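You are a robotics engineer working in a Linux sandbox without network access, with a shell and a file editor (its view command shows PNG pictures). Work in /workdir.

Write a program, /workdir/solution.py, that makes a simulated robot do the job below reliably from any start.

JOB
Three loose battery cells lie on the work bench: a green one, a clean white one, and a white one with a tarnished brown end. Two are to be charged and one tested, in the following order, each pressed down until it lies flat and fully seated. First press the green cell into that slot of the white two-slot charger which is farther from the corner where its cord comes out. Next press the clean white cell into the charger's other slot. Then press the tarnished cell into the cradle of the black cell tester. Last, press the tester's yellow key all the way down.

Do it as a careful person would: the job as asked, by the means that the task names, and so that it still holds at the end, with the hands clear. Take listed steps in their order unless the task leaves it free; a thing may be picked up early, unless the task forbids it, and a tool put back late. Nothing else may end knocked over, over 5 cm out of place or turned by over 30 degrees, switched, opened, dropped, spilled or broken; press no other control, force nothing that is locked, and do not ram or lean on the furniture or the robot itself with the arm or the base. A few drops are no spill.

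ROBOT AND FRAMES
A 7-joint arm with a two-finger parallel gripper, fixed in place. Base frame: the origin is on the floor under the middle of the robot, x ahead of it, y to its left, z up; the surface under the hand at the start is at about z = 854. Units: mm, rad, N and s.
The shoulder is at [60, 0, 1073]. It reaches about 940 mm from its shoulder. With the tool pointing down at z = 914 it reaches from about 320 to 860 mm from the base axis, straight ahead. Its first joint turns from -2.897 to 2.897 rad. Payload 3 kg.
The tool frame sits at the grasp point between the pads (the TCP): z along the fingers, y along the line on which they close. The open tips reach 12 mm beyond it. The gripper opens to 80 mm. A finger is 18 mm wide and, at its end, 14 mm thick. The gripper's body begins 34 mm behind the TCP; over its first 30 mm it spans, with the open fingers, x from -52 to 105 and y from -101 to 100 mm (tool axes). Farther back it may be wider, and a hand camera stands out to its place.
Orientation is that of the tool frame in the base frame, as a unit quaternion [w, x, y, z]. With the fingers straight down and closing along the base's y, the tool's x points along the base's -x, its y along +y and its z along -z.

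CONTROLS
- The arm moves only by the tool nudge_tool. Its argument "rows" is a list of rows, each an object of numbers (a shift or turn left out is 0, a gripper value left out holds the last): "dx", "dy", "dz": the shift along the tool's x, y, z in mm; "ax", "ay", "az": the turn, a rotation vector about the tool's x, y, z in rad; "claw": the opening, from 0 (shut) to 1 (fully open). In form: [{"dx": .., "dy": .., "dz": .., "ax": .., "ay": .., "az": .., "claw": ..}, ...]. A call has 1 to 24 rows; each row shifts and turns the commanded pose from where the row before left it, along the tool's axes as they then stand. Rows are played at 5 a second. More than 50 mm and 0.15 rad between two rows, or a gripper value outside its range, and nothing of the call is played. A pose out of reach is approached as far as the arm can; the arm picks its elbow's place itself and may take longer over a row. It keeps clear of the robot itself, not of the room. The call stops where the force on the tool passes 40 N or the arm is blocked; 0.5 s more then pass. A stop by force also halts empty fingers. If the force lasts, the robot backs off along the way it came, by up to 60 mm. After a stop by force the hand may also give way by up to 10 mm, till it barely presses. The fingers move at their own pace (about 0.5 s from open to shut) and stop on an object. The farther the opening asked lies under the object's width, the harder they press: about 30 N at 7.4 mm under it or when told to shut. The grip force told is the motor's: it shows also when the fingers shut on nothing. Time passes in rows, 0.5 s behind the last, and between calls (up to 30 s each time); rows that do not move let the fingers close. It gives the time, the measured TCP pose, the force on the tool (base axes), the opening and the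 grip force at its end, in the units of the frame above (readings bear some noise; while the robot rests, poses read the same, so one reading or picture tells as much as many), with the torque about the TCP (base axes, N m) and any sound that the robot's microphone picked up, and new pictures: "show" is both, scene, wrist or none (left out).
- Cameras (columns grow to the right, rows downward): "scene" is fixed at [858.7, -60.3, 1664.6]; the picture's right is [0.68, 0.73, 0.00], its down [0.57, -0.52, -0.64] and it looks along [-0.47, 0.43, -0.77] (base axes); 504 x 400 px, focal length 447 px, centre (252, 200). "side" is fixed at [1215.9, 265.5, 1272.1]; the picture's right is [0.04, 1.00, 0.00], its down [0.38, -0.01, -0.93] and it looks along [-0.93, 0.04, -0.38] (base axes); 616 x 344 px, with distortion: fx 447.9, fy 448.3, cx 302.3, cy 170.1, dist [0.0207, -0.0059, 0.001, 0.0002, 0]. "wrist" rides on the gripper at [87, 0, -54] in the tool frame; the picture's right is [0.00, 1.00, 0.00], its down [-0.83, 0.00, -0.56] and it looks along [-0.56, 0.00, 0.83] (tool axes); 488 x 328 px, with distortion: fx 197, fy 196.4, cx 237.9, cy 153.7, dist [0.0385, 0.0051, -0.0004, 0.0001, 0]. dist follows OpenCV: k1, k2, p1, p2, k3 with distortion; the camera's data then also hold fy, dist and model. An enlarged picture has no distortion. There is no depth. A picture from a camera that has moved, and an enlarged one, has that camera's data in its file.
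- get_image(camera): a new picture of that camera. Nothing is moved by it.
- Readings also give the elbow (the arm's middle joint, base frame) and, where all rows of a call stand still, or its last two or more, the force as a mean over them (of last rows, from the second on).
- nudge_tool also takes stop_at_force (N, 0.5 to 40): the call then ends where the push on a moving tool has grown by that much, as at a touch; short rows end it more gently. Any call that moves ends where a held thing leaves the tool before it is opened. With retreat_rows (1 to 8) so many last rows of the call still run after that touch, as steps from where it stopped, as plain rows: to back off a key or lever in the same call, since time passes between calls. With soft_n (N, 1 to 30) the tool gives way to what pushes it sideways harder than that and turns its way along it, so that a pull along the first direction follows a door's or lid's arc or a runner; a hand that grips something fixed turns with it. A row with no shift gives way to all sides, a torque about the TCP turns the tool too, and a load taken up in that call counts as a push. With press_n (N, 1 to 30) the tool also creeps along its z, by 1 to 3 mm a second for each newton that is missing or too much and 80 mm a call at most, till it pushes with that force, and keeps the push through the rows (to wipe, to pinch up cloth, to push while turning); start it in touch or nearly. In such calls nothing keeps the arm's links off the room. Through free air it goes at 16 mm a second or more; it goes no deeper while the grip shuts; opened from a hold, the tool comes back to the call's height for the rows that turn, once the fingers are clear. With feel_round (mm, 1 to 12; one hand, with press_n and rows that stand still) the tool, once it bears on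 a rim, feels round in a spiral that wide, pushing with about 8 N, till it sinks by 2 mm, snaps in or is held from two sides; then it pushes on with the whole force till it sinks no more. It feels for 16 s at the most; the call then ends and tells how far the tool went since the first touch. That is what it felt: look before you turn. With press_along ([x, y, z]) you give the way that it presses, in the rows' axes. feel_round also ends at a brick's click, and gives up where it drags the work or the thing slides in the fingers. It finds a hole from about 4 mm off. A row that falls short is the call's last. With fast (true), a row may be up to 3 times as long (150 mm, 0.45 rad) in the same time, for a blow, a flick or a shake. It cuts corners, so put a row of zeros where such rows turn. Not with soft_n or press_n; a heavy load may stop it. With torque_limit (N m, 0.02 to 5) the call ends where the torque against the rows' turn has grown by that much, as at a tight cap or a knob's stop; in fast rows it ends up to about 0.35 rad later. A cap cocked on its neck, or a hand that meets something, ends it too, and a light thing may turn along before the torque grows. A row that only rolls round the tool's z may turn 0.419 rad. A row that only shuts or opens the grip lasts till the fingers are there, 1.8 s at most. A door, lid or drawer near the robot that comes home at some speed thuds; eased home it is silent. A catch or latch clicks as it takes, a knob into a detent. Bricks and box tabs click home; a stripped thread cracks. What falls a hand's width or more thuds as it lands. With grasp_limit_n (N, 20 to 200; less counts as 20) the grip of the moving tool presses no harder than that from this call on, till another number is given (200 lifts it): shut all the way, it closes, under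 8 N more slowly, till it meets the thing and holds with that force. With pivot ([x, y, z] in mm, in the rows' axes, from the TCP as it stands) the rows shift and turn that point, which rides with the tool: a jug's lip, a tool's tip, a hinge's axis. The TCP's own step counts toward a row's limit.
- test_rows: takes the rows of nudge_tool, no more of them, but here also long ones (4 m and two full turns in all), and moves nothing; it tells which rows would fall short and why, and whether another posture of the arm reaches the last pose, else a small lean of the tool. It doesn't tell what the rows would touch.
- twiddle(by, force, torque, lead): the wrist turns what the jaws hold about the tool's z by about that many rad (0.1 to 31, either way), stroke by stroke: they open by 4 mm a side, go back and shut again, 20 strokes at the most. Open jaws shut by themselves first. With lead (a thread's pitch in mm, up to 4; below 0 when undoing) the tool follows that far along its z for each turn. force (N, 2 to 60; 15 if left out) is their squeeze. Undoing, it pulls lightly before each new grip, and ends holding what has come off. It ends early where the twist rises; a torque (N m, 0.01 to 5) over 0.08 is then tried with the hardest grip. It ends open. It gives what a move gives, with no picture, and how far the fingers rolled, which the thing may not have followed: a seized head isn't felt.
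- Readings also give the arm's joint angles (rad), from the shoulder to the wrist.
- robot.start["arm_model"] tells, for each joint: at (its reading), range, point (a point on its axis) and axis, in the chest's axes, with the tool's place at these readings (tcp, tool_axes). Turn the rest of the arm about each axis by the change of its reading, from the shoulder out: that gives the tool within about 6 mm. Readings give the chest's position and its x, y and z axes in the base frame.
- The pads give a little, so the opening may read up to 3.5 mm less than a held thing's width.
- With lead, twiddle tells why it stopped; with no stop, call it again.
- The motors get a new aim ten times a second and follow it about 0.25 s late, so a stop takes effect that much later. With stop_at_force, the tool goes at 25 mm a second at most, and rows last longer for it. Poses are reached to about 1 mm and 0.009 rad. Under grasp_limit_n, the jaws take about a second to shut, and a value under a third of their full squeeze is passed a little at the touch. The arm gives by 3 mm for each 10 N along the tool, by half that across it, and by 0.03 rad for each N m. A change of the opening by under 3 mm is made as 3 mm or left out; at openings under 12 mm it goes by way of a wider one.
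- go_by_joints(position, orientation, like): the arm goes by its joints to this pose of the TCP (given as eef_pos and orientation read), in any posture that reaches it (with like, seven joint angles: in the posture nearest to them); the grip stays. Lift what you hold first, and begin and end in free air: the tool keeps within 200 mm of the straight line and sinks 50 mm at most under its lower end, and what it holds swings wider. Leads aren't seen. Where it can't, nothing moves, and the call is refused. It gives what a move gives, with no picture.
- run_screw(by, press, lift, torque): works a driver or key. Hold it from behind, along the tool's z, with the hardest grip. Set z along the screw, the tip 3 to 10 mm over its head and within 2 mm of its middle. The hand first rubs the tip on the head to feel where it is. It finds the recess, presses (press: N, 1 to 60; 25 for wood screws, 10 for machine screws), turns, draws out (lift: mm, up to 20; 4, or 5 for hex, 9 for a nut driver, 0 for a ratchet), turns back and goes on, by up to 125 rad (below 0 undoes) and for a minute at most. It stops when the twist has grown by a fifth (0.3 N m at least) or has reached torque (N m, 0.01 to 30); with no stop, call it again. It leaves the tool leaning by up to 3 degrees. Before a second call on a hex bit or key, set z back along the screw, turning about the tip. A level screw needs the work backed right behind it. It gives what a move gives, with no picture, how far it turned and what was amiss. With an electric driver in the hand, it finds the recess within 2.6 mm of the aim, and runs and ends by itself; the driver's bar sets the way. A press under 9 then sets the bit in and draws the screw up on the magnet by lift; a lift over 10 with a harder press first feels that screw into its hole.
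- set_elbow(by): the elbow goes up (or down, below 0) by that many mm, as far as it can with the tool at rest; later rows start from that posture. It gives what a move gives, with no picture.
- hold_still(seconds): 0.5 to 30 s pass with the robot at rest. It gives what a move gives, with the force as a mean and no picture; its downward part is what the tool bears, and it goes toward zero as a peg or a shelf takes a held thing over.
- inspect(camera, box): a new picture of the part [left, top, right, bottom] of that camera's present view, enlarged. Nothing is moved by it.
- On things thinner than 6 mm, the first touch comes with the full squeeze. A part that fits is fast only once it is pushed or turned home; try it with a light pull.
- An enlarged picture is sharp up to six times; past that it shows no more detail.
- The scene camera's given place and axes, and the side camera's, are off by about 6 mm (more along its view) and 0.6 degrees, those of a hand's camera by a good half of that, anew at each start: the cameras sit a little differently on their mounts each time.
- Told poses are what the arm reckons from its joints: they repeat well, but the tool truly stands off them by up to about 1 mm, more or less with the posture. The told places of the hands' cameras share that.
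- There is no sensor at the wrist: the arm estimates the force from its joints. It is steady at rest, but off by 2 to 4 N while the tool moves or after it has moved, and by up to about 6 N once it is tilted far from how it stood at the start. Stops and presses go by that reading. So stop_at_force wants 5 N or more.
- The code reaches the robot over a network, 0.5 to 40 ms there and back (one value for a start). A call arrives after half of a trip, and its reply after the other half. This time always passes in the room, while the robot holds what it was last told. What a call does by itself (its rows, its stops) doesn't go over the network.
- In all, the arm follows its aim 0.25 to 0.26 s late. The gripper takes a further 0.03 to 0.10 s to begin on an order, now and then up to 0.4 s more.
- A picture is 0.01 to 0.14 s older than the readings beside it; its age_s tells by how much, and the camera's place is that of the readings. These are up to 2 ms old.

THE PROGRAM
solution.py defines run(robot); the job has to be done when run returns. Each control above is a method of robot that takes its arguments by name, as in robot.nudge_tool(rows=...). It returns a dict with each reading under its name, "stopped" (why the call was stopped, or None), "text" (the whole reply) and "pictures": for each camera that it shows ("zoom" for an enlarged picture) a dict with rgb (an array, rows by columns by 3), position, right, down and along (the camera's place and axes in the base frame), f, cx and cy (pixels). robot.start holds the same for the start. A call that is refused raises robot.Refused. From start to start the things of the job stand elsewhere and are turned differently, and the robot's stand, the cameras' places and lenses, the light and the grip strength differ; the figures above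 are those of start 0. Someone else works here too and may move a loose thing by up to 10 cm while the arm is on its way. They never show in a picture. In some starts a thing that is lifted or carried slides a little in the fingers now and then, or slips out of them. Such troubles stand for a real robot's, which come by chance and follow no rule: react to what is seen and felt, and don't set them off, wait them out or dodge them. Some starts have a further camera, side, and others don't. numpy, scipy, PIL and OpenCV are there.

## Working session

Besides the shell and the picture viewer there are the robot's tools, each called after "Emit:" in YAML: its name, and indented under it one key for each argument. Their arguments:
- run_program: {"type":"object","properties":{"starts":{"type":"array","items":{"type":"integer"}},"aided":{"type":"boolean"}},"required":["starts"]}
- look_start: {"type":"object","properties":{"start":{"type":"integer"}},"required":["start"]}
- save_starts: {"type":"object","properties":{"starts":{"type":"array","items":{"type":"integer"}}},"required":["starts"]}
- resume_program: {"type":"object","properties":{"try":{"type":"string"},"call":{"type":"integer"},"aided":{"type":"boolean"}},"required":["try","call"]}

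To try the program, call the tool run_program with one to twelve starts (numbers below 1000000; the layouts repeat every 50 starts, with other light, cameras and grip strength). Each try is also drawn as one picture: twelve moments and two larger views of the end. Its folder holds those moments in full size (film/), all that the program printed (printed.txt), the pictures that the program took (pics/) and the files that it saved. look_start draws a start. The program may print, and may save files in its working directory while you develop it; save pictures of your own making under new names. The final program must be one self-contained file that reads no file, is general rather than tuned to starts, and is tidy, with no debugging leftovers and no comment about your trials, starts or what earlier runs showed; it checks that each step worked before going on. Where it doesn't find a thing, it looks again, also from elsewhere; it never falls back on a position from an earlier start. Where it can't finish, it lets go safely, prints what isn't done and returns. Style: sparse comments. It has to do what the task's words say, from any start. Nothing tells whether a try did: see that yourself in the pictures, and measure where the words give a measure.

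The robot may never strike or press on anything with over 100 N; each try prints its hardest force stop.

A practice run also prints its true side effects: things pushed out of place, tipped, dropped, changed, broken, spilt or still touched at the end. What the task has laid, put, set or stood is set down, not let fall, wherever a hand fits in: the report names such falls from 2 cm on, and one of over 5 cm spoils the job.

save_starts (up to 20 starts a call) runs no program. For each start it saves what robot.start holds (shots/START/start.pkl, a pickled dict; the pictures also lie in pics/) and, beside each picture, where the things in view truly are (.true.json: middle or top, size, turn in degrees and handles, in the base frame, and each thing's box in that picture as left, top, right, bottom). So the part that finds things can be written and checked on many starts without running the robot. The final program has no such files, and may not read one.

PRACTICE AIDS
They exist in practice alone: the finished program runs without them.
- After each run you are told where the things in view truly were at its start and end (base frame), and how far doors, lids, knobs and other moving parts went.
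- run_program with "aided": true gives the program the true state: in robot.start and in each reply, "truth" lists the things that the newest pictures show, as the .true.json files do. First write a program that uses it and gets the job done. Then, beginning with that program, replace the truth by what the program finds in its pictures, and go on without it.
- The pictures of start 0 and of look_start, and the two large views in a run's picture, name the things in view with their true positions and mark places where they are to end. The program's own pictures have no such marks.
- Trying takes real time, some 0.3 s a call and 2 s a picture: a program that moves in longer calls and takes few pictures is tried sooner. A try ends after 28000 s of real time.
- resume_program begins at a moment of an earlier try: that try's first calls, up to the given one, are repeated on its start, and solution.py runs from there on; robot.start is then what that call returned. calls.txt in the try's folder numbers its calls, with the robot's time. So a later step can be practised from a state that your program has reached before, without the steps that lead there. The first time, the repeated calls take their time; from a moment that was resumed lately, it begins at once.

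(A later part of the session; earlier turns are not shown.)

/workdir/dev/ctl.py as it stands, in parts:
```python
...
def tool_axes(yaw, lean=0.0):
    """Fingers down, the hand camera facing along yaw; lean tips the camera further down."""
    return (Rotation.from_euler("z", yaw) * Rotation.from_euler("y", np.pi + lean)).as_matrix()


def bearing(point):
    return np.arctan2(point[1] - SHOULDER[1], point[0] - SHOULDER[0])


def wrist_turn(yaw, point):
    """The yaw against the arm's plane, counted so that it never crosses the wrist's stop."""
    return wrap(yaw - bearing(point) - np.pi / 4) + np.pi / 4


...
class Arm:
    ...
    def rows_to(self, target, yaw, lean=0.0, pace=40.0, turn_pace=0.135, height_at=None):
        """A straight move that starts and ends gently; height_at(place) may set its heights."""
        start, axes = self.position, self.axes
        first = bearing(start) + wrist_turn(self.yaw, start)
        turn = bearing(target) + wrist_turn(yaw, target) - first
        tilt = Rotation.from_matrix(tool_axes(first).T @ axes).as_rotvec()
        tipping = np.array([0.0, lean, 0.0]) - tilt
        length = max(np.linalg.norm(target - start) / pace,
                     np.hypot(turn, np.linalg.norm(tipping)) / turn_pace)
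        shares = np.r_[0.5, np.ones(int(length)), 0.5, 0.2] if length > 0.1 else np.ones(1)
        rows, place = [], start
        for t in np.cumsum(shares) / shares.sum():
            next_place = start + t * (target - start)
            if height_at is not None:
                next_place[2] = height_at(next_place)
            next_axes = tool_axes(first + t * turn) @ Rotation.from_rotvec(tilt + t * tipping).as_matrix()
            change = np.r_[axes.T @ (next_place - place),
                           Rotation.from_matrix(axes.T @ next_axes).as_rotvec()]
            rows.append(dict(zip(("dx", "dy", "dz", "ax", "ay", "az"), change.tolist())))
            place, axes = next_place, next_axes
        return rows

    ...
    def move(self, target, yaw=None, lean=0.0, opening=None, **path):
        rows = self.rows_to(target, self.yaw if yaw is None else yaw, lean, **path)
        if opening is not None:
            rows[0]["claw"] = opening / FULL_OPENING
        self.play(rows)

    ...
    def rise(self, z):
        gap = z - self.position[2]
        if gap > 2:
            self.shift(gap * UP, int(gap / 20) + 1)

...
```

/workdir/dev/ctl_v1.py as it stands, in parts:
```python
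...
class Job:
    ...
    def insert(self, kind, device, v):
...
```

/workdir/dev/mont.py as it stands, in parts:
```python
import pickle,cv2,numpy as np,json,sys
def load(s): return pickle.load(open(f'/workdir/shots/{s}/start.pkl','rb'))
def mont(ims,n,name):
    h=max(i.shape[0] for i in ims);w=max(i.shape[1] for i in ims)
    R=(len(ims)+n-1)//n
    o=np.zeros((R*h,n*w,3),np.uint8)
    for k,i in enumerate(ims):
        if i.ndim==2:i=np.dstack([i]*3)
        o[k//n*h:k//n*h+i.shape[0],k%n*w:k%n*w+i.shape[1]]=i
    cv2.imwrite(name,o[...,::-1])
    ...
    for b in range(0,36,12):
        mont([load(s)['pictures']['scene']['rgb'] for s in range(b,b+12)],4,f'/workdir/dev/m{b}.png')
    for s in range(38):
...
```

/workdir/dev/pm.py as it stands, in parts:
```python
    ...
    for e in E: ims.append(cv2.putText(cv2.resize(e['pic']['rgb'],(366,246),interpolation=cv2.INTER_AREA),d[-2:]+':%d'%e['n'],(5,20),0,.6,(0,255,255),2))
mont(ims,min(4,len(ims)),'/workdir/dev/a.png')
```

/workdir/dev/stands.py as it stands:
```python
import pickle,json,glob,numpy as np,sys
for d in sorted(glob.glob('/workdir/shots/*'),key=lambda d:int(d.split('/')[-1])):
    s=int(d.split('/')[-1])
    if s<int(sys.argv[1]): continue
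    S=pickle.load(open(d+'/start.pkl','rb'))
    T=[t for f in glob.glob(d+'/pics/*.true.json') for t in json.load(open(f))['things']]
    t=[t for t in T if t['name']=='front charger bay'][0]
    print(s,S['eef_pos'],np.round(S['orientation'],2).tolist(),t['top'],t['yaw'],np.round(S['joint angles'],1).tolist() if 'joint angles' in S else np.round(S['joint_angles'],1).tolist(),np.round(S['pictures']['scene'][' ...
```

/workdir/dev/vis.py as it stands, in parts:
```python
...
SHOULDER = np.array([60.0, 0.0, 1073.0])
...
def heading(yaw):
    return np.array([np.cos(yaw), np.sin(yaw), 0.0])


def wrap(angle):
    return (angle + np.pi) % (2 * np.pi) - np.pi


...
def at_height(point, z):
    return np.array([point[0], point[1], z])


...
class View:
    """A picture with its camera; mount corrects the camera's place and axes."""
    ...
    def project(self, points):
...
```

```bash
cd /workdir && python3 dev/stands.py 50; cat dev/mont.py; python3 - <<'E'
import sys,pickle,cv2
sys.path.insert(0,'/workdir/dev')
from mont import *
ims=[]
for s in (901006,6,56,106):
    S=pickle.load(open(f'/workdir/shots/{s}/start.pkl','rb'))
    for c in ('scene','side','wrist'):
        if c in S['pictures']: ims.append(cv2.putText(cv2.resize(S['pictures'][c]['rgb'],(480,330)),f'{s} {c}',(5,20),0,.6,(0,255,255),2))
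        else: ims.append(ims[-1]*0)
mont(ims,3,'/workdir/dev/a.png')
S=pickle.load(open(f'/workdir/shots/901006/start.pkl','rb'))
print({k:v for k,v in S.items() if k not in('pictures',)})
E
```

```text
56 [-164.0, 376.3, 1201.2] [0.0, 0.0, 1.0, 0.0] [33.0, 649.0, 881.0] -4.0 [1.1, -0.6, 0.8, 2.1, 0.4, 1.5, 1.7] [698.0, 484.0, 1545.0]
106 [-175.1, 371.3, 1125.4] [0.0, 0.0, 1.0, 0.0] [33.0, 649.0, 869.0] -4.0 [1.1, -0.6, 0.9, 2.3, 0.5, 1.3, 1.7] [618.0, 32.0, 1484.0]
901006 [-171.6, 373.0, 1118.9] [0.0, 0.0, 1.0, -0.0] [33.0, 649.0, 868.0] -4.0 [1.1, -0.6, 0.9, 2.3, 0.5, 1.3, 1.7] [644.0, 161.0, 1538.0]
import pickle,cv2,numpy as np,json,sys
def load(s): return pickle.load(open(f'/workdir/shots/{s}/start.pkl','rb'))
def mont(ims,n,name):
    h=max(i.shape[0] for i in ims);w=max(i.shape[1] for i in ims)
    R=(len(ims)+n-1)//n
    o=np.zeros((R*h,n*w,3),np.uint8)
    for k,i in enumerate(ims):
        if i.ndim==2:i=np.dstack([i]*3)
        o[k//n*h:k//n*h+i.shape[0],k%n*w:k%n*w+i.shape[1]]=i
    cv2.imwrite(name,o[...,::-1])
if __name__=='__main__':
    for b in range(0,36,12):
        mont([load(s)['pictures']['scene']['rgb'] for s in range(b,b+12)],4,f'/workdir/dev/m{b}.png')
    for s in range(38):
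        d=load(s)
        print(s,d['eef_pos'],d['orientation'],d['chest position'],list(d['pictures']),d['pictures']['scene']['position'],d['pictures']['scene']['f'],d['pictures']['wrist']['f'],d['joint angles'])
        T={}
        for c in d['pictures']:
            for t in json.load(open(f'/workdir/shots/{s}/pics/000_{c}.true.json'))['things']:
                T.setdefault((t['name'],tuple(t.get('centre',t.get('top'))),t.get('yaw')),[]).append(c[:2])
        print('   ',[(k[0][:9],[int(x) for x in k[1]],k[2],'' if 'sc' in v else 'NOSC') for k,v in T.items() if 'drawer' not in k[0]])
{'stopped': None, 'text': 'time: 0.0\neef_pos: [-171.6, 373.0, 1118.9]\norientation: [0.0, 0.0, 1.0, -0.001]\nwrist_force: [0.0, 0.0, 0.0]\nft_torque: [0.0, 0.0, 0.0]\ngrip_width: 80.0\nfinger_force: 0.2\njoint angles: [1.063, -0.625, 0.895, 2.302, 0.496, 1.3, 1.71]\nelbow: [-66.0, -94.0, 1358.9]\nchest position: [-0.0, 0.0, 1073.0]\nchest axes: [[1.0, 0.0, 0.0], [0.0, 1.0, 0.0], [0.0, 0.0, 1.0]]', 'time': 0.0, 'eef_pos': [-171.6, 373.0, 1118.9], 'orientation': [0.0, 0.0, 1.0, -0.001], 'wrist_force': [0.0, 0.0, 0.0], 'ft_torque': [0.0, 0.0, 0.0], 'grip_width': 80.0, 'finger_force': 0.2, 'joint angles': [1.063, -0.625, 0.895, 2.302, 0.496, 1.3, 1.71], 'elbow': [-66.0, -94.0, 1358.9], 'chest position': [-0.0, 0.0, 1073.0], 'chest axes': [[1.0, 0.0, 0.0], [0.0, 1.0, 0.0], [0.0, 0.0, 1.0]], 'arm_model': {'at': [1.06325, -0.6257, 0.8957, 2.30226, 0.4955, 1.3001, 1.71025], 'range': [[-2.86234, 2.86234], [-1.72788, 1.72788], [-2.86234, 2.86234], [0.10472, 3.03687], [-2.86234, 2.86234], [-0.57596, 3.12414], [-3.64774, 2.07694]], 'point': [[60.0, 0.0, 0.0], [60.0, 0.0, 0.0], [-29.9, -161.7, 256.2], [-65.9, -93.9, 286.3], [-159.1, 286.2, 253.0], [-159.1, 286.2, 253.0], [-171.4, 373.1, 145.8]], 'axis':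 [[0.0, 0.0, 1.0], [-0.874, 0.486, 0.0], [-0.2846, -0.5118, 0.8106], [-0.8537, -0.2494, -0.4572], [-0.1345, 0.9537, -0.2691], [-0.9902, -0.1394, 0.0009], [-0.0006, -0.0019, -1.0]], 'slides': [False, False, False, False, False, False, False], 'tcp': [-171.5, 373.0, 45.8], 'tool_axes': [[-1.0, -0.0004, 0.0006], [-0.0004, 1.0, -0.0019], [-0.0006, -0.0019, -1.0]]}}
```

View /workdir/dev/a.png

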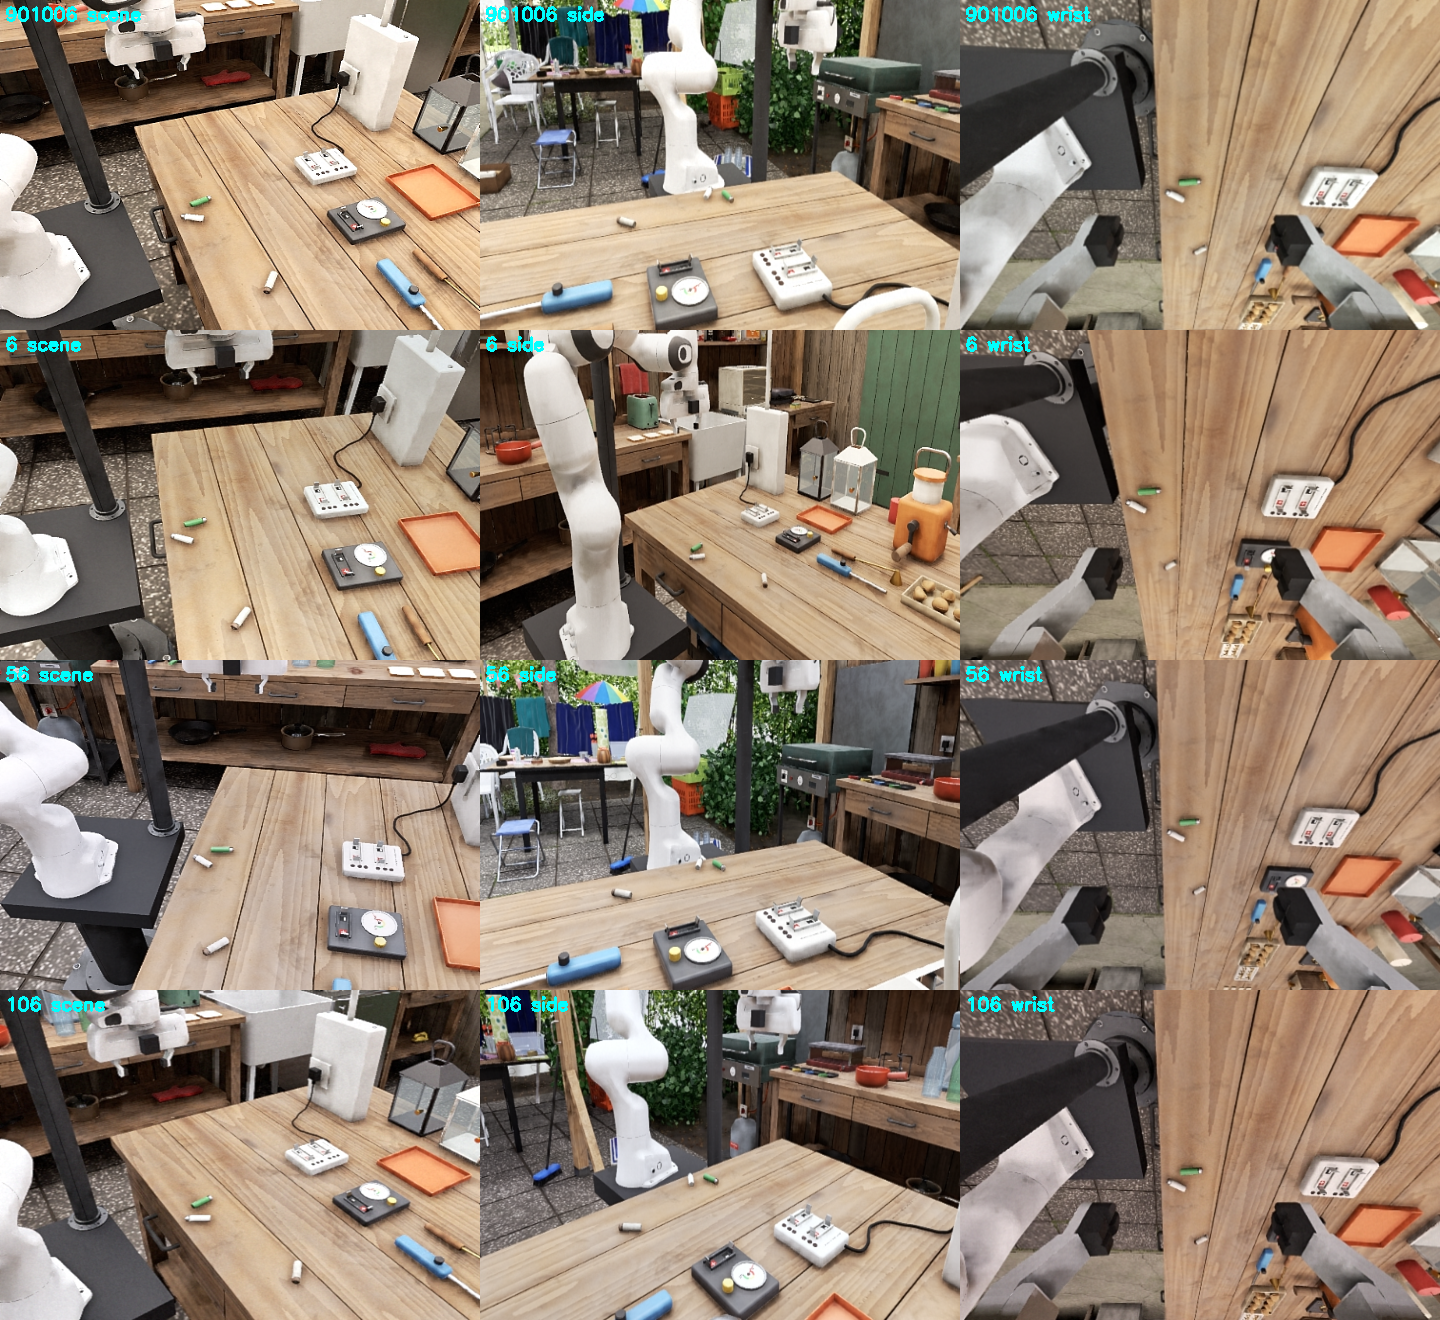

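```bash
cd /workdir && cp dev/ctl.py dev/ctl_v2.py && cp dev/vis.py dev/vis_v2.py && python3 - <<'E'
import sys,pickle
sys.path.insert(0,'/workdir/dev')
from vis import *
# post foot by triangulation
def ray(pic,x,y):
    h,w=pic['rgb'].shape[:2]; x=x*w/480;y=y*h/330
    d=np.array(pic['along'])+np.array(pic['right'])*(x-pic['cx'])/pic['f']+np.array(pic['down'])*(y-pic['cy'])/pic['f']
    return np.array(pic['position']),d/np.linalg.norm(d)
L=lambda s:pickle.load(open(f'/workdir/shots/{s}/start.pkl','rb'))['pictures']
R=[ray(L(901006)['scene'],102,204),ray(L(6)['scene'],107,508-330),ray(L(56)['scene'],164,828-660),ray(L(106)['scene'],88,1218-990)]
A=sum(np.eye(3)-np.outer(d,d) for p,d in R);b=sum((np.eye(3)-np.outer(d,d))@p for p,d in R)
print(np.linalg.solve(A,b))
E
cat > dev/exp.py <<'E'

def run(robot):
    arm=Arm(robot)
    def T(name,rows):
        print(name,len(rows),robot.test_rows(rows=rows[:24])["text"].replace("\n"," | ")[:200])
    def J(): print('   at',arm.state['eef_pos'],round(arm.yaw,2),arm.state['joint angles'],arm.state['stopped'],arm.state['time'])
    def quat(yaw,lean=0): return np.roll(Rotation.from_matrix(tool_axes(yaw,lean)).as_quat(),1).tolist()
    J()
    tgt=np.array([90.,660,1070])
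    T('coarse',arm.rows_to(tgt,0,0.15,120,0.4))
    T('fine',arm.rows_to(tgt,0,0.15))
    T('finer',arm.rows_to(tgt,0,0.15,20))
    T('out',arm.rows_to(np.array([-171.,560,1119]),0,0))
    T('x',arm.rows_to(np.array([150.,373,1119]),0,0))
    T('x coarse',arm.rows_to(np.array([150.,373,1119]),0,0,120,.4))
    T('diag',arm.rows_to(np.array([200.,500,1119]),0,0))
    try:
        arm.state=robot.go_by_joints(position=tgt.tolist(),orientation=quat(0,0.15),like=[1.5,0,0,2.0,0,1.2,1.5]); J()
    except robot.Refused as e: print('refused',e)
    arm.move(np.array([200.,450,930]),1.2); J()
    for y in (300,360,450,550,650):
        for x in (0,-50,-100,-150,-200,-260):
            s=''
            for t in (-1.2,-0.4,0.4,1.2,2.0,2.8):
                p=np.array([x,y,860.]); yaw=bearing(p)+t
                for pace in ((120,.4),(40,.135)):
                    rows=arm.rows_to(p,yaw,0,*pace)
                    if len(rows)>24: s+='_'; continue
                    r=robot.test_rows(rows=rows)["text"]
                    s+='+' if 'every row' in r else 'a' if 'another posture' in r else 'x'
                s+=' '
            print(x,y,s)
    for p in ([-60,400,930],[-140,450,930],[-200,520,930]):
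        p=np.array(p,float)
        try:
            arm.move(p,bearing(p)+0.4); J()
        except Setback as e: print(e); J()
        T('back',arm.rows_to(np.array([33,649,930.]),0,0,24))
        T('back c',arm.rows_to(np.array([33,649,930.]),0,0,120,.4))
        try:
            arm.move(np.array([33,649,930.]),0,pace=24); J()
        except Setback as e: print(e,arm.state['text']); J()
E
cat dev/vis.py dev/ctl.py dev/exp.py > solution.py
```

```text
[-167.37196811  166.97547697  740.57729807]
```

Emit:
run_program:
  starts: [901006]
  aided: true

```text
start 901006: the program crashed; ended at 3 s after 9 calls; force stops 0; side effects: none; picture: runs/015_start901006/film.png
truly, at the start (base frame, mm): rechargeable cell middle [34.0, 365.0, 849.0], turned 95.0 degrees; front charger bay top [33.0, 649.0, 868.0], turned -4.0 degrees; rechargeable cell middle [76.0, 328.0, 849.0], turned -125.0 degrees; back charger bay top [37.0, 699.0, 868.0], turned -4.0 degrees; tarnished cell middle [303.0, 391.0, 849.0], turned -46.0 degrees; tester cradle top [241.0, 610.0, 864.0], turned -4.0 degrees; cell tester test key middle [278.0, 668.0, 871.0], slid to -0.0 (shut 0.0, open 5.0); left work bench drawer middle [-6.0, 468.0, 731.0], slid to 0.0 (shut 0.0, open 320.0)
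truly, at the end (base frame, mm): rechargeable cell middle [34.0, 365.0, 849.0], turned 95.0 degrees; front charger bay top [33.0, 649.0, 868.0], turned -4.0 degrees; rechargeable cell middle [76.0, 328.0, 849.0], turned -125.0 degrees; back charger bay top [37.0, 699.0, 868.0], turned -4.0 degrees; tarnished cell middle [303.0, 391.0, 849.0], turned -46.0 degrees; tester cradle top [241.0, 610.0, 864.0], turned -4.0 degrees; cell tester test key middle [278.0, 668.0, 871.0], slid to -0.0 (shut 0.0, open 5.0); left work bench drawer middle [-6.0, 468.0, 731.0], slid to 0.0 (shut 0.0, open 320.0); cell charger middle [46.0, 684.0, 864.0], turned -4.0 degrees
truly, parts that move: cell tester test key slides from 0 (shut) to 5 (open) mm: -0 at the start, -0 to -0 on the way, -0 at the end; left work bench drawer slides from 0 (shut) to 320 (open) mm: 0 at the start, 0 to 0 on the way, 0 at the end
   at [-171.6, 373.0, 1118.9] -0.0 [1.063, -0.625, 0.895, 2.302, 0.496, 1.3, 1.71] None 0.0
coarse 6 would fall short: row 3, 4, 5, 6 (row 3: the arm would meet the robot's body; short by 38.0 mm and 0.017 rad; another posture of the arm reaches the last pose)
fine 12 would fall short: row 6, 7, 8, 9, 10, 11, 12 (row 6: the arm would meet the robot's body; short by 16.0 mm and 0.0 rad; another posture of the arm reaches the last pose)
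finer 22 would fall short: row 11, 12, 13, 14, 15, 16, 17, 18, 19, 20, 21 (row 11: the arm would meet the robot's body; short by 8.0 mm and 0.0 rad; another posture of the arm reaches the last pose)
out 7 would fall short: row 7 (row 7: the arm would meet the robot's body; short by 7.0 mm and 0.0 rad; another posture of the arm reaches the last pose)
x 11 would fall short: row 4, 5, 6, 7, 8, 9, 10, 11 (row 4: the arm would meet the robot's body; short by 12.0 mm and 0.0 rad; another posture of the arm reaches the last pose)
x coarse 5 would fall short: row 2, 3, 4, 5 (row 2: the arm would meet the robot's body; short by 45.0 mm and 0.0 rad; another posture of the arm reaches the last pose)
diag 12 would fall short: row 4, 6, 7, 8, 9, 10, 11, 12 (row 4: the arm would meet the robot's body; short by 38.0 mm and 0.0 rad; another posture of the arm reaches the last pose)
refused it found no way there; nothing moved
Traceback (most recent call last):
  File "solution.py", line 1033, in run
    arm.move(np.array([200.,450,930]),1.2); J()
    ~~~~~~~~^^^^^^^^^^^^^^^^^^^^^^^^^^^^^^
  File "solution.py", line 552, in move
    self.play(rows)
    ~~~~~~~~~^^^^^^
  File "solution.py", line 518, in play
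    raise Setback(self.state["stopped"] or "a pose was out of reach")
<run_path>.Setback: a pose was out of reach
```

```bash
cd /workdir && python3 - <<'E'
s=open('dev/exp.py').read()
a=s.index("    T('coarse'"); b=s.index("    arm.move(np.array([200.,450,930])")
s=s[:a]+'''    def via(*P):
        st=arm.state; rows=[]
        for p,yaw,lean in P:
            rows+=arm.rows_to(np.array(p,float),yaw,lean,120,.4); arm.state={**st,'eef_pos':list(p),'orientation':quat(yaw,lean)}
        arm.state=st; return rows
    p0=arm.position
    for z in (1160,1200,1250,1300):
        T(f'up{z}',via((at_height(p0,z),0,0),(tgt,0,.15)))
        T(f'up{z} over',via((at_height(p0,z),0,0),(at_height(tgt,z),0,.15),(tgt,0,.15)))
    for like in (None,):
        try:
            arm.state=robot.go_by_joints(position=tgt.tolist(),orientation=quat(0,0.15)); J()
        except robot.Refused as e: print('refused',e)
    arm.rise(1250); J(); arm.move(at_height(tgt,1250),0); J(); arm.move(tgt,0); J()
'''+s[b:]
open('dev/exp.py','w').write(s)
E
cat dev/vis.py dev/ctl.py dev/exp.py > solution.py
```

```text
(no output)
```

Emit:
run_program:
  starts: [901006]
  aided: true

```text
start 901006: the program crashed; ended at 3 s after 10 calls; force stops 0; side effects: none; picture: runs/016_start901006/film.png
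truly, at the start (base frame, mm): rechargeable cell middle [34.0, 365.0, 849.0], turned 95.0 degrees; front charger bay top [33.0, 649.0, 868.0], turned -4.0 degrees; rechargeable cell middle [76.0, 328.0, 849.0], turned -125.0 degrees; back charger bay top [37.0, 699.0, 868.0], turned -4.0 degrees; tarnished cell middle [303.0, 391.0, 849.0], turned -46.0 degrees; tester cradle top [241.0, 610.0, 864.0], turned -4.0 degrees; cell tester test key middle [278.0, 668.0, 871.0], slid to -0.0 (shut 0.0, open 5.0); left work bench drawer middle [-6.0, 468.0, 731.0], slid to 0.0 (shut 0.0, open 320.0)
truly, at the end (base frame, mm): rechargeable cell middle [34.0, 365.0, 849.0], turned 95.0 degrees; front charger bay top [33.0, 649.0, 868.0], turned -4.0 degrees; rechargeable cell middle [76.0, 328.0, 849.0], turned -125.0 degrees; back charger bay top [37.0, 699.0, 868.0], turned -4.0 degrees; tarnished cell middle [303.0, 391.0, 849.0], turned -46.0 degrees; tester cradle top [241.0, 610.0, 864.0], turned -4.0 degrees; cell tester test key middle [278.0, 668.0, 871.0], slid to -0.0 (shut 0.0, open 5.0)
truly, parts that move: cell tester test key slides from 0 (shut) to 5 (open) mm: -0 at the start, -0 to -0 on the way, -0 at the end; left work bench drawer slides from 0 (shut) to 320 (open) mm: 0 at the start, 0 to 0 on the way, 0 at the end
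   at [-171.6, 373.0, 1118.9] -0.0 [1.063, -0.625, 0.895, 2.302, 0.496, 1.3, 1.71] None 0.0
up1160 9 would fall short: row 6, 7, 8, 9 (row 6: the arm would meet the robot's body; short by 47.0 mm and 0.017 rad; another posture of the arm reaches the last pose)
up1160 over 12 would fall short: row 6, 7, 8, 9, 10, 11, 12 (row 6: the arm would meet the robot's body; short by 77.0 mm and 0.035 rad; another posture of the arm reaches the last pose)
up1200 9 would fall short: row 6, 7, 8, 9 (row 6: the arm would meet the robot's body; short by 66.0 mm and 0.017 rad; another posture of the arm reaches the last pose)
up1200 over 13 would fall short: row 5, 6, 7, 8, 9, 10, 11, 12, 13 (row 5: the arm would meet the robot's body; short by 30.0 mm and 0.017 rad; another posture of the arm reaches the last pose)
up1250 10 would fall short: row 3, 4, 7, 8, 9, 10 (row 3: the arm would meet the robot's body; short by 9.0 mm and 0.0 rad; another posture of the arm reaches the last pose)
up1250 over 14 would fall short: row 3, 4, 6, 7, 8, 9, 10, 11, 12, 13, 14 (row 3: the arm would meet the robot's body; short by 9.0 mm and 0.0 rad; another posture of the arm reaches the last pose)
up1300 10 would fall short: row 2, 3, 4, 5, 6, 7, 8, 9, 10 (row 2: the arm would meet the robot's body; short by 13.0 mm and 0.0 rad; another posture of the arm reaches the last pose)
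up1300 over 14 would fall short: row 2, 3, 4, 5, 6, 7, 8, 9, 10, 11, 12, 13, 14 (row 2: the arm would meet the robot's body; short by 13.0 mm and 0.0 rad; another posture of the arm reaches the last pose)
refused it found no way there; nothing moved
Traceback (most recent call last):
  File "solution.py", line 1036, in run
    arm.rise(1250); J(); arm.move(at_height(tgt,1250),0); J(); arm.move(tgt,0); J()
    ~~~~~~~~^^^^^^
  File "solution.py", line 568, in rise
    self.shift(gap * UP, int(gap / 20) + 1)
    ~~~~~~~~~~^^^^^^^^^^^^^^^^^^^^^^^^^^^^^
  File "solution.py", line 563, in shift
    self.play([dict(zip(("dx", "dy", "dz"), step.tolist()))] * rows)
    ~~~~~~~~~^^^^^^^^^^^^^^^^^^^^^^^^^^^^^^^^^^^^^^^^^^^^^^^^^^^^^^^
  File "solution.py", line 518, in play
    raise Setback(self.state["stopped"] or "a pose was out of reach")
<run_path>.Setback: a pose was out of reach
```

```bash
cd /workdir && python3 - <<'E'
import sys,pickle
sys.path.insert(0,'/workdir/dev')
from vis import *
from mont import *
ims=[]
for s in list(range(38))+[56,106,901006]:
    S=load(s)
    for c in ('side','scene'):
        if c not in S['pictures']: continue
        v=View(S['pictures'][c]); h,w=v.rgb.shape[:2]
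        px=v.project(np.array([[-167,167,z] for z in (1000,1100,1200,1300,1400.)]))
        if 0<px[3,0]<w and 0<px[3,1]<h or (s,c) in ((6,'side'),(0,'side'),(5,'scene')):
            im=S['pictures'][c]['rgb'].copy()
            for p in px: cv2.circle(im,tuple(int(x) for x in p),2,(255,0,0),-1)
            ims.append(cv2.putText(im,f'{s} {c}',(5,20),0,.6,(0,255,255),2))
print(len(ims)); mont(ims[:6],2,'dev/a.png')
E
```

```text
11
```

View /workdir/dev/a.png

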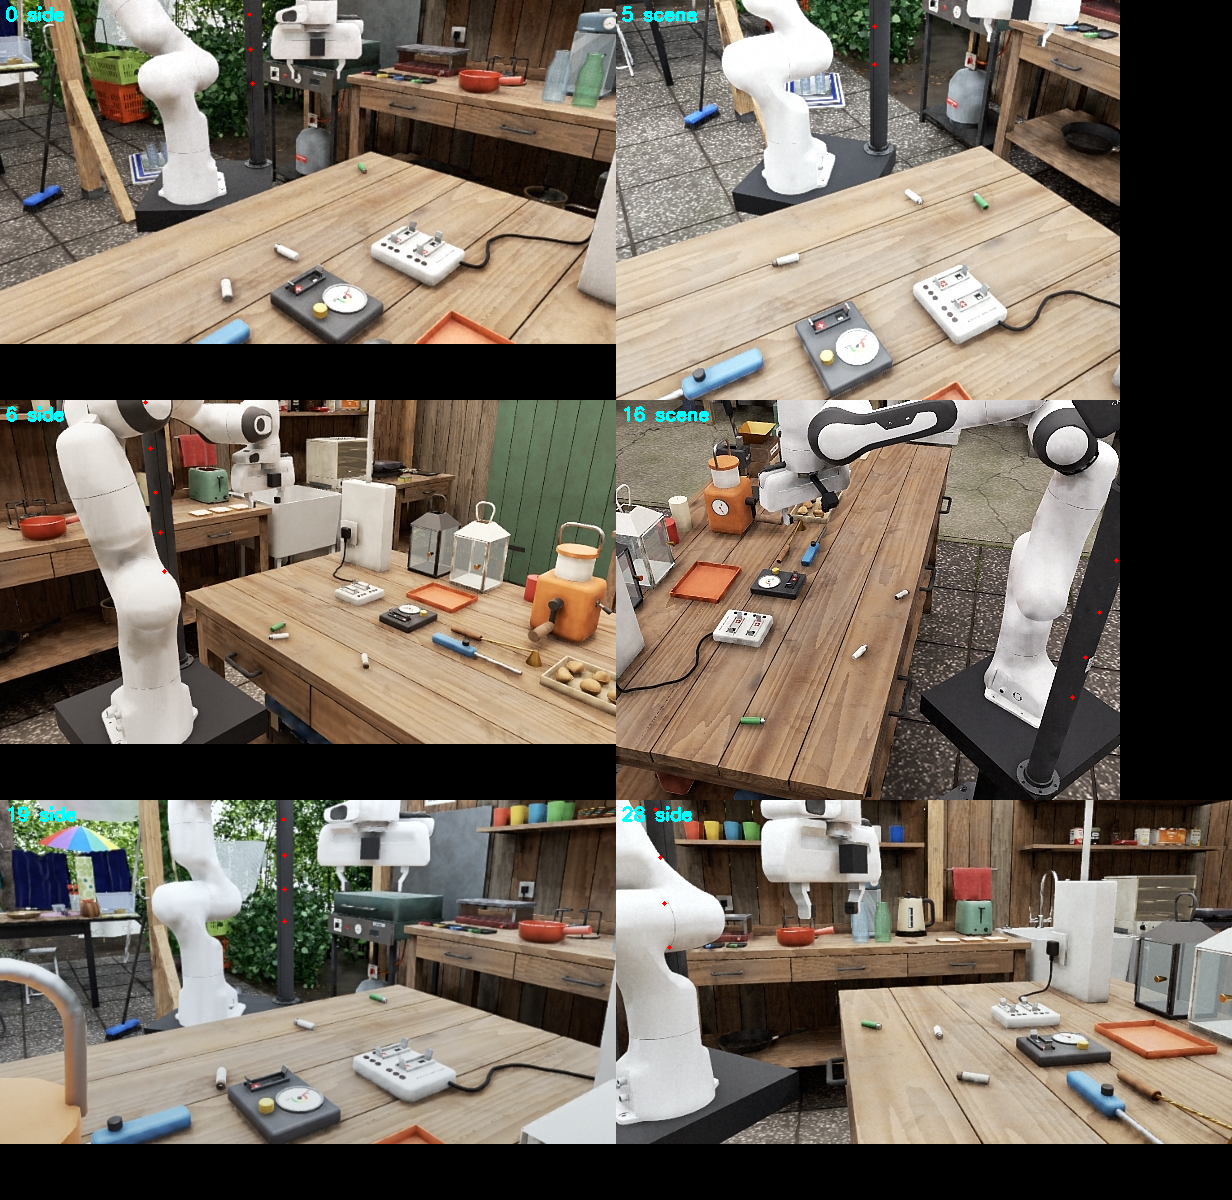

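```bash
cd /workdir && python3 - <<'E'
p='dev/ctl.py'; s=open(p).read()
s=s.replace('''        first = bearing(start) + wrist_turn(self.yaw, start)
        turn = bearing(target) + wrist_turn(yaw, target) - first
''','''        first = self.yaw
        turn = wrap(bearing(target) - bearing(start)) + wrist_turn(yaw, target) - wrist_turn(first, start)
''')
open(p,'w').write(s)
E
cat > dev/exp.py <<'E'

def run(robot):
    import itertools
    arm=Arm(robot)
    def J(): print('   at',arm.state['eef_pos'],round(arm.yaw,2),arm.state['joint angles'],arm.state['elbow'],arm.state['stopped'],arm.state['time'])
    def quat(yaw,lean=0): return np.roll(Rotation.from_matrix(tool_axes(yaw,lean)).as_quat(),1).tolist()
    def via(P):
        st=arm.state; rows=[]
        for p,yaw in P:
            rows+=arm.rows_to(np.array(p,float),yaw,0,1000,4); arm.state={**st,'eef_pos':list(p),'orientation':quat(yaw)}
        arm.state=st; return rows
    def pol(b,r,z,t=0): return at_height(SHOULDER+r*heading(b),z),b+t
    J(); ok=[]
    for b1,b2,r,z in itertools.product((2.6,2.9,3.2),(2.9,3.3),(110,160),(1280,1380)):
        P=[pol(b1,430,1150,-1),pol(b2,r,z),pol(2.4,r,z),pol(1.4,r,z),pol(1.2,430,1150)]
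        t=robot.test_rows(rows=via(P))['text']
        print(b1,b2,r,z,t[t.find('('):][:70] if 'short' in t else 'OK')
        if 'short' not in t: ok.append(P)
    for p,yaw in ok[0]:
        try: arm.move(p,yaw)
        except Setback as e: print(e)
        J()
E
cat dev/vis.py dev/ctl.py dev/exp.py > solution.py
```

```text
(no output)
```

Emit:
run_program:
  starts: [901006]
  aided: true

```text
start 901006: the program crashed; ended at 0 s after 24 calls; force stops 0; side effects: none; picture: runs/017_start901006/film.png
truly, at the start (base frame, mm): rechargeable cell middle [34.0, 365.0, 849.0], turned 95.0 degrees; front charger bay top [33.0, 649.0, 868.0], turned -4.0 degrees; rechargeable cell middle [76.0, 328.0, 849.0], turned -125.0 degrees; back charger bay top [37.0, 699.0, 868.0], turned -4.0 degrees; tarnished cell middle [303.0, 391.0, 849.0], turned -46.0 degrees; tester cradle top [241.0, 610.0, 864.0], turned -4.0 degrees; cell tester test key middle [278.0, 668.0, 871.0], slid to -0.0 (shut 0.0, open 5.0); left work bench drawer middle [-6.0, 468.0, 731.0], slid to 0.0 (shut 0.0, open 320.0)
truly, at the end (base frame, mm): rechargeable cell middle [34.0, 365.0, 849.0], turned 95.0 degrees; front charger bay top [33.0, 649.0, 868.0], turned -4.0 degrees; rechargeable cell middle [76.0, 328.0, 849.0], turned -125.0 degrees; back charger bay top [37.0, 699.0, 868.0], turned -4.0 degrees; tarnished cell middle [303.0, 391.0, 849.0], turned -46.0 degrees; tester cradle top [241.0, 610.0, 864.0], turned -4.0 degrees; cell tester test key middle [278.0, 668.0, 871.0], slid to -0.0 (shut 0.0, open 5.0); left work bench drawer middle [-6.0, 468.0, 731.0], slid to 0.0 (shut 0.0, open 320.0)
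truly, parts that move: cell tester test key slides from 0 (shut) to 5 (open) mm: -0 at the start, -0 to -0 on the way, -0 at the end; left work bench drawer slides from 0 (shut) to 320 (open) mm: 0 at the start, 0 to 0 on the way, 0 at the end
.9] None 0.0
2.6 2.9 110 1280 (row 4: the arm would meet the robot's body; short by 108.0 mm and 0.4
2.6 2.9 110 1380 (row 4: the arm would meet the robot's body; short by 123.0 mm and 0.4
2.6 2.9 160 1280 (row 4: the arm would meet the robot's body; short by 89.0 mm and 0.38
2.6 2.9 160 1380 (row 4: the arm would meet the robot's body; short by 104.0 mm and 0.3
2.6 3.3 110 1280 (row 4: the arm would meet the robot's body; short by 118.0 mm and 0.5
2.6 3.3 110 1380 (row 4: the arm would meet the robot's body; short by 132.0 mm and 0.5
2.6 3.3 160 1280 (row 4: the arm would meet the robot's body; short by 103.0 mm and 0.4
2.6 3.3 160 1380 (row 4: the arm would meet the robot's body; short by 117.0 mm and 0.4
2.9 2.9 110 1280 (row 1: the arm would meet the robot's body; short by 23.0 mm and 0.14
2.9 2.9 110 1380 (row 1: the arm would meet the robot's body; short by 23.0 mm and 0.14
2.9 2.9 160 1280 (row 1: the arm would meet the robot's body; short by 23.0 mm and 0.14
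2.9 2.9 160 1380 (row 1: the arm would meet the robot's body; short by 23.0 mm and 0.14
2.9 3.3 110 1280 (row 1: the arm would meet the robot's body; short by 23.0 mm and 0.14
2.9 3.3 110 1380 (row 1: the arm would meet the robot's body; short by 23.0 mm and 0.14
2.9 3.3 160 1280 (row 1: the arm would meet the robot's body; short by 23.0 mm and 0.14
2.9 3.3 160 1380 (row 1: the arm would meet the robot's body; short by 23.0 mm and 0.14
3.2 2.9 110 1280 (row 1: the arm would meet the robot's body; short by 115.0 mm and 0.5
3.2 2.9 110 1380 (row 1: the arm would meet the robot's body; short by 115.0 mm and 0.5
3.2 2.9 160 1280 (row 1: the arm would meet the robot's body; short by 115.0 mm and 0.5
3.2 2.9 160 1380 (row 1: the arm would meet the robot's body; short by 115.0 mm and 0.5
3.2 3.3 110 1280 (row 1: the arm would meet the robot's body; short by 115.0 mm and 0.5
3.2 3.3 110 1380 (row 1: the arm would meet the robot's body; short by 115.0 mm and 0.5
3.2 3.3 160 1280 (row 1: the arm would meet the robot's body; short by 115.0 mm and 0.5
3.2 3.3 160 1380 (row 1: the arm would meet the robot's body; short by 115.0 mm and 0.5
Traceback (most recent call last):
  File "solution.py", line 1032, in run
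    for p,yaw in ok[0]:
                 ~~^^^
IndexError: list index out of range
```

```bash
cd /workdir && ls runs/013_start901006/film runs/013_start901006/pics | head -50 | tr '\n' ' '; python3 - <<'E'
import sys,pickle,glob
sys.path.insert(0,'/workdir/dev')
from mont import *
_,D=pickle.load(open('/workdir/runs/013_start901006/d.pkl','rb'))
print([(e['n'],e['pic']['rgb'].shape) for e in D[:10]])
F=sorted(glob.glob('/workdir/runs/013_start901006/film/*.png'))
ims=[cv2.imread(f)[...,::-1] for f in F[1:4:2]]+[e['pic']['rgb'] for e in D[2:8] if e['pic']['rgb'].shape[1]!=504][:4]
mont(ims,2,'dev/a.png')
E
```

```text
runs/013_start901006/film: 00_0s.png 01_14s.png 02_27s.png 03_34s.png 04_48s.png 05_63s.png 06_77s.png 07_91s.png 08_105s.png 09_119s.png 10_134s.png 11_148s.png  runs/013_start901006/pics: 000_scene.json 000_scene.png 000_side.json 000_side.png 000_wrist.json 000_wrist.png 007_scene.json 007_scene.png 014_side.json 014_side.png 025_wrist.json 025_wrist.png 034_wrist.json 034_wrist.png 045_wrist.json 045_wrist.png 052_scene.json 052_scene.png 059_side.json 059_side.png 069_wrist.json 069_wrist.png 074_wrist.json 074_wrist.png 085_wrist.json 085_wrist.png 092_scene.json 092_scene.png 099_side.json 099_side.png 109_wrist.json 109_wrist.png 114_wrist.json 114_wrist.png 125_wrist.json [(7, (400, 504, 3)), (14, (344, 616, 3)), (24, (328, 488, 3)), (32, (328, 488, 3)), (42, (328, 488, 3)), (49, (400, 504, 3)), (56, (344, 616, 3)), (66, (328, 488, 3)), (70, (328, 488, 3)), (80, (328, 488, 3))]
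```

View /workdir/dev/a.png

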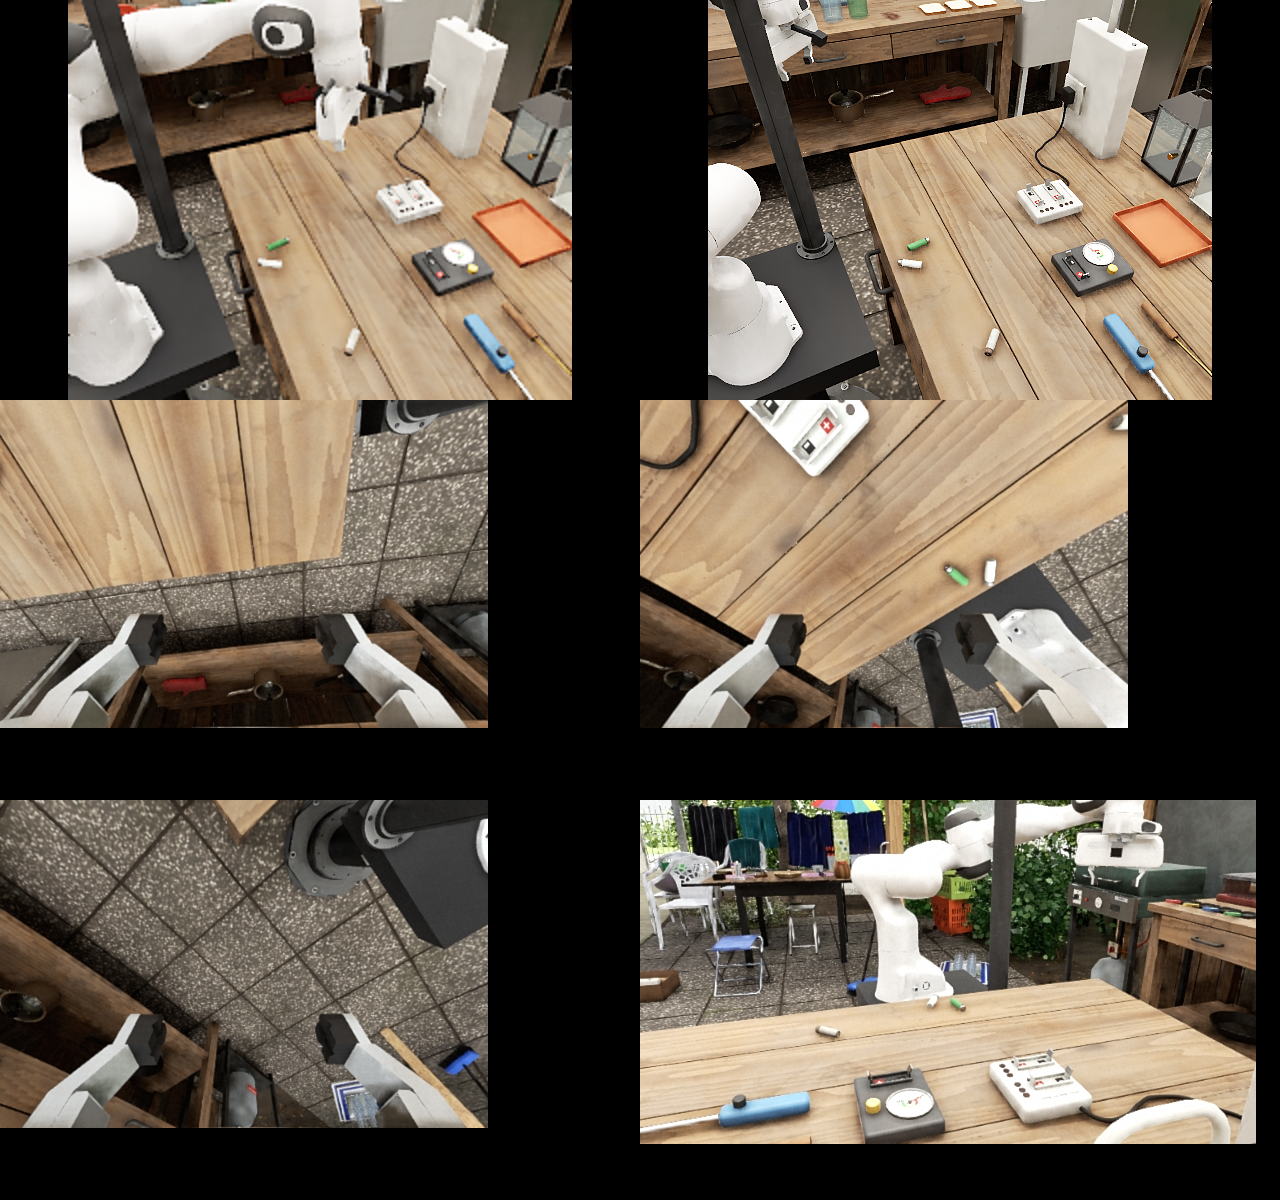

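```bash
cd /workdir && python3 - <<'E'
s=open('dev/exp.py').read()
s=s.replace("for b1,b2,r,z in itertools.product((2.6,2.9,3.2),(2.9,3.3),(110,160),(1280,1380)):","for b1,b2,r,z in itertools.product((0,-1.2),(3.1,3.4),(110,160),(1280,1380)):")
s=s.replace("P=[pol(b1,430,1150,-1),pol(b2,r,z),pol(2.4,r,z),pol(1.4,r,z),pol(1.2,430,1150)]","P=[pol(2.5,520,1150,-1.2),pol(b2,480,1200,b1),pol(b2,r,z,b1),pol(2.4,r,z,b1),pol(1.4,r,z,b1),pol(1.2,430,1150)]")
open('dev/exp.py','w').write(s)
E
cat dev/vis.py dev/ctl.py dev/exp.py > solution.py
```

```text
(no output)
```

Emit:
run_program:
  starts: [901006]
  aided: true

```text
start 901006: the program ran to its end; ended at 17 s after 22 calls; force stops 0; side effects: none; picture: runs/018_start901006/film.png
truly, at the start (base frame, mm): rechargeable cell middle [34.0, 365.0, 849.0], turned 95.0 degrees; front charger bay top [33.0, 649.0, 868.0], turned -4.0 degrees; rechargeable cell middle [76.0, 328.0, 849.0], turned -125.0 degrees; back charger bay top [37.0, 699.0, 868.0], turned -4.0 degrees; tarnished cell middle [303.0, 391.0, 849.0], turned -46.0 degrees; tester cradle top [241.0, 610.0, 864.0], turned -4.0 degrees; cell tester test key middle [278.0, 668.0, 871.0], slid to -0.0 (shut 0.0, open 5.0); left work bench drawer middle [-6.0, 468.0, 731.0], slid to 0.0 (shut 0.0, open 320.0)
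truly, at the end (base frame, mm): rechargeable cell middle [34.0, 365.0, 849.0], turned 95.0 degrees; front charger bay top [33.0, 649.0, 868.0], turned -4.0 degrees; rechargeable cell middle [76.0, 328.0, 849.0], turned -125.0 degrees; back charger bay top [37.0, 699.0, 868.0], turned -4.0 degrees; tarnished cell middle [303.0, 391.0, 849.0], turned -46.0 degrees; tester cradle top [241.0, 610.0, 864.0], turned -4.0 degrees; cell tester test key middle [278.0, 668.0, 871.0], slid to -0.0 (shut 0.0, open 5.0); cell tester middle [244.0, 650.0, 862.0], turned -4.0 degrees; stick lighter trigger middle [436.0, 597.0, 871.0], slid to -0.0 (shut 0.0, open 5.0); stick lighter middle [461.0, 595.0, 853.0], turned -4.0 degrees; cell charger middle [46.0, 684.0, 864.0], turned -4.0 degrees
truly, parts that move: cell tester test key slides from 0 (shut) to 5 (open) mm: -0 at the start, -0 to -0 on the way, -0 at the end; left work bench drawer slides from 0 (shut) to 320 (open) mm: 0 at the start, 0 to 0 on the way, 0 at the end; stick lighter trigger slides from 0 (shut) to 5 (open) mm: -0 at the start, -0 to -0 on the way, -0 at the end
   at [-171.6, 373.0, 1118.9] -0.0 [1.063, -0.625, 0.895, 2.302, 0.496, 1.3, 1.71] [-66.0, -94.0, 1358.9] None 0.0
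0 3.1 110 1280 OK
0 3.1 110 1380 OK
0 3.1 160 1280 (row 11: the arm would meet the robot's body; short by 13.0 mm and 0.0
0 3.1 160 1380 (row 10: the arm would meet the robot's body; short by 10.0 mm and 0.0
0 3.4 110 1280 OK
0 3.4 110 1380 OK
0 3.4 160 1280 (row 12: the arm would meet the robot's body; short by 27.0 mm and 0.1
0 3.4 160 1380 (row 11: the arm would meet the robot's body; short by 47.0 mm and 0.2
-1.2 3.1 110 1280 OK
-1.2 3.1 110 1380 (row 13: the arm would meet the robot's body; short by 23.0 mm and 0.2
-1.2 3.1 160 1280 (row 11: the arm would meet the robot's body; short by 13.0 mm and 0.0
-1.2 3.1 160 1380 (row 11: the arm would meet the robot's body; short by 30.0 mm and 0.1
-1.2 3.4 110 1280 OK
-1.2 3.4 110 1380 (row 13: the arm would meet the robot's body; short by 23.0 mm and 0.2
-1.2 3.4 160 1280 (row 12: the arm would meet the robot's body; short by 26.0 mm and 0.1
-1.2 3.4 160 1380 (row 11: the arm would meet the robot's body; short by 11.0 mm and 0.0
   at [-356.6, 311.6, 1150.1] 1.3 [1.278, -0.314, 1.1, 2.004, 0.288, 1.297, 0.976] [-28.0, -37.9, 1385.2] None 3.1
   at [-420.1, 20.0, 1199.6] 3.1 [1.974, -0.476, 0.918, 2.005, 0.375, 1.447, -0.314] [39.0, -118.0, 1377.1] None 6.8
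   at [-49.9, 3.4, 1280.1] 3.1 [2.342, -1.358, 0.159, 2.377, 0.183, 2.11, -0.628] [253.8, -218.2, 1219.1] None 9.7
   at [-20.9, 74.4, 1280.7] 2.4 [2.032, -1.307, 0.084, 2.386, 0.091, 2.063, -0.3] [180.0, -257.1, 1235.0] None 11.8
   at [77.9, 108.0, 1280.1] 1.4 [1.595, -1.3, -0.044, 2.391, -0.047, 2.051, 0.159] [71.0, -281.9, 1237.0] None 14.3
   at [215.9, 401.2, 1150.6] 1.2 [1.587, -0.431, -0.332, 2.283, -0.148, 1.271, 0.129] [87.9, -61.2, 1392.9] None 17.0
```

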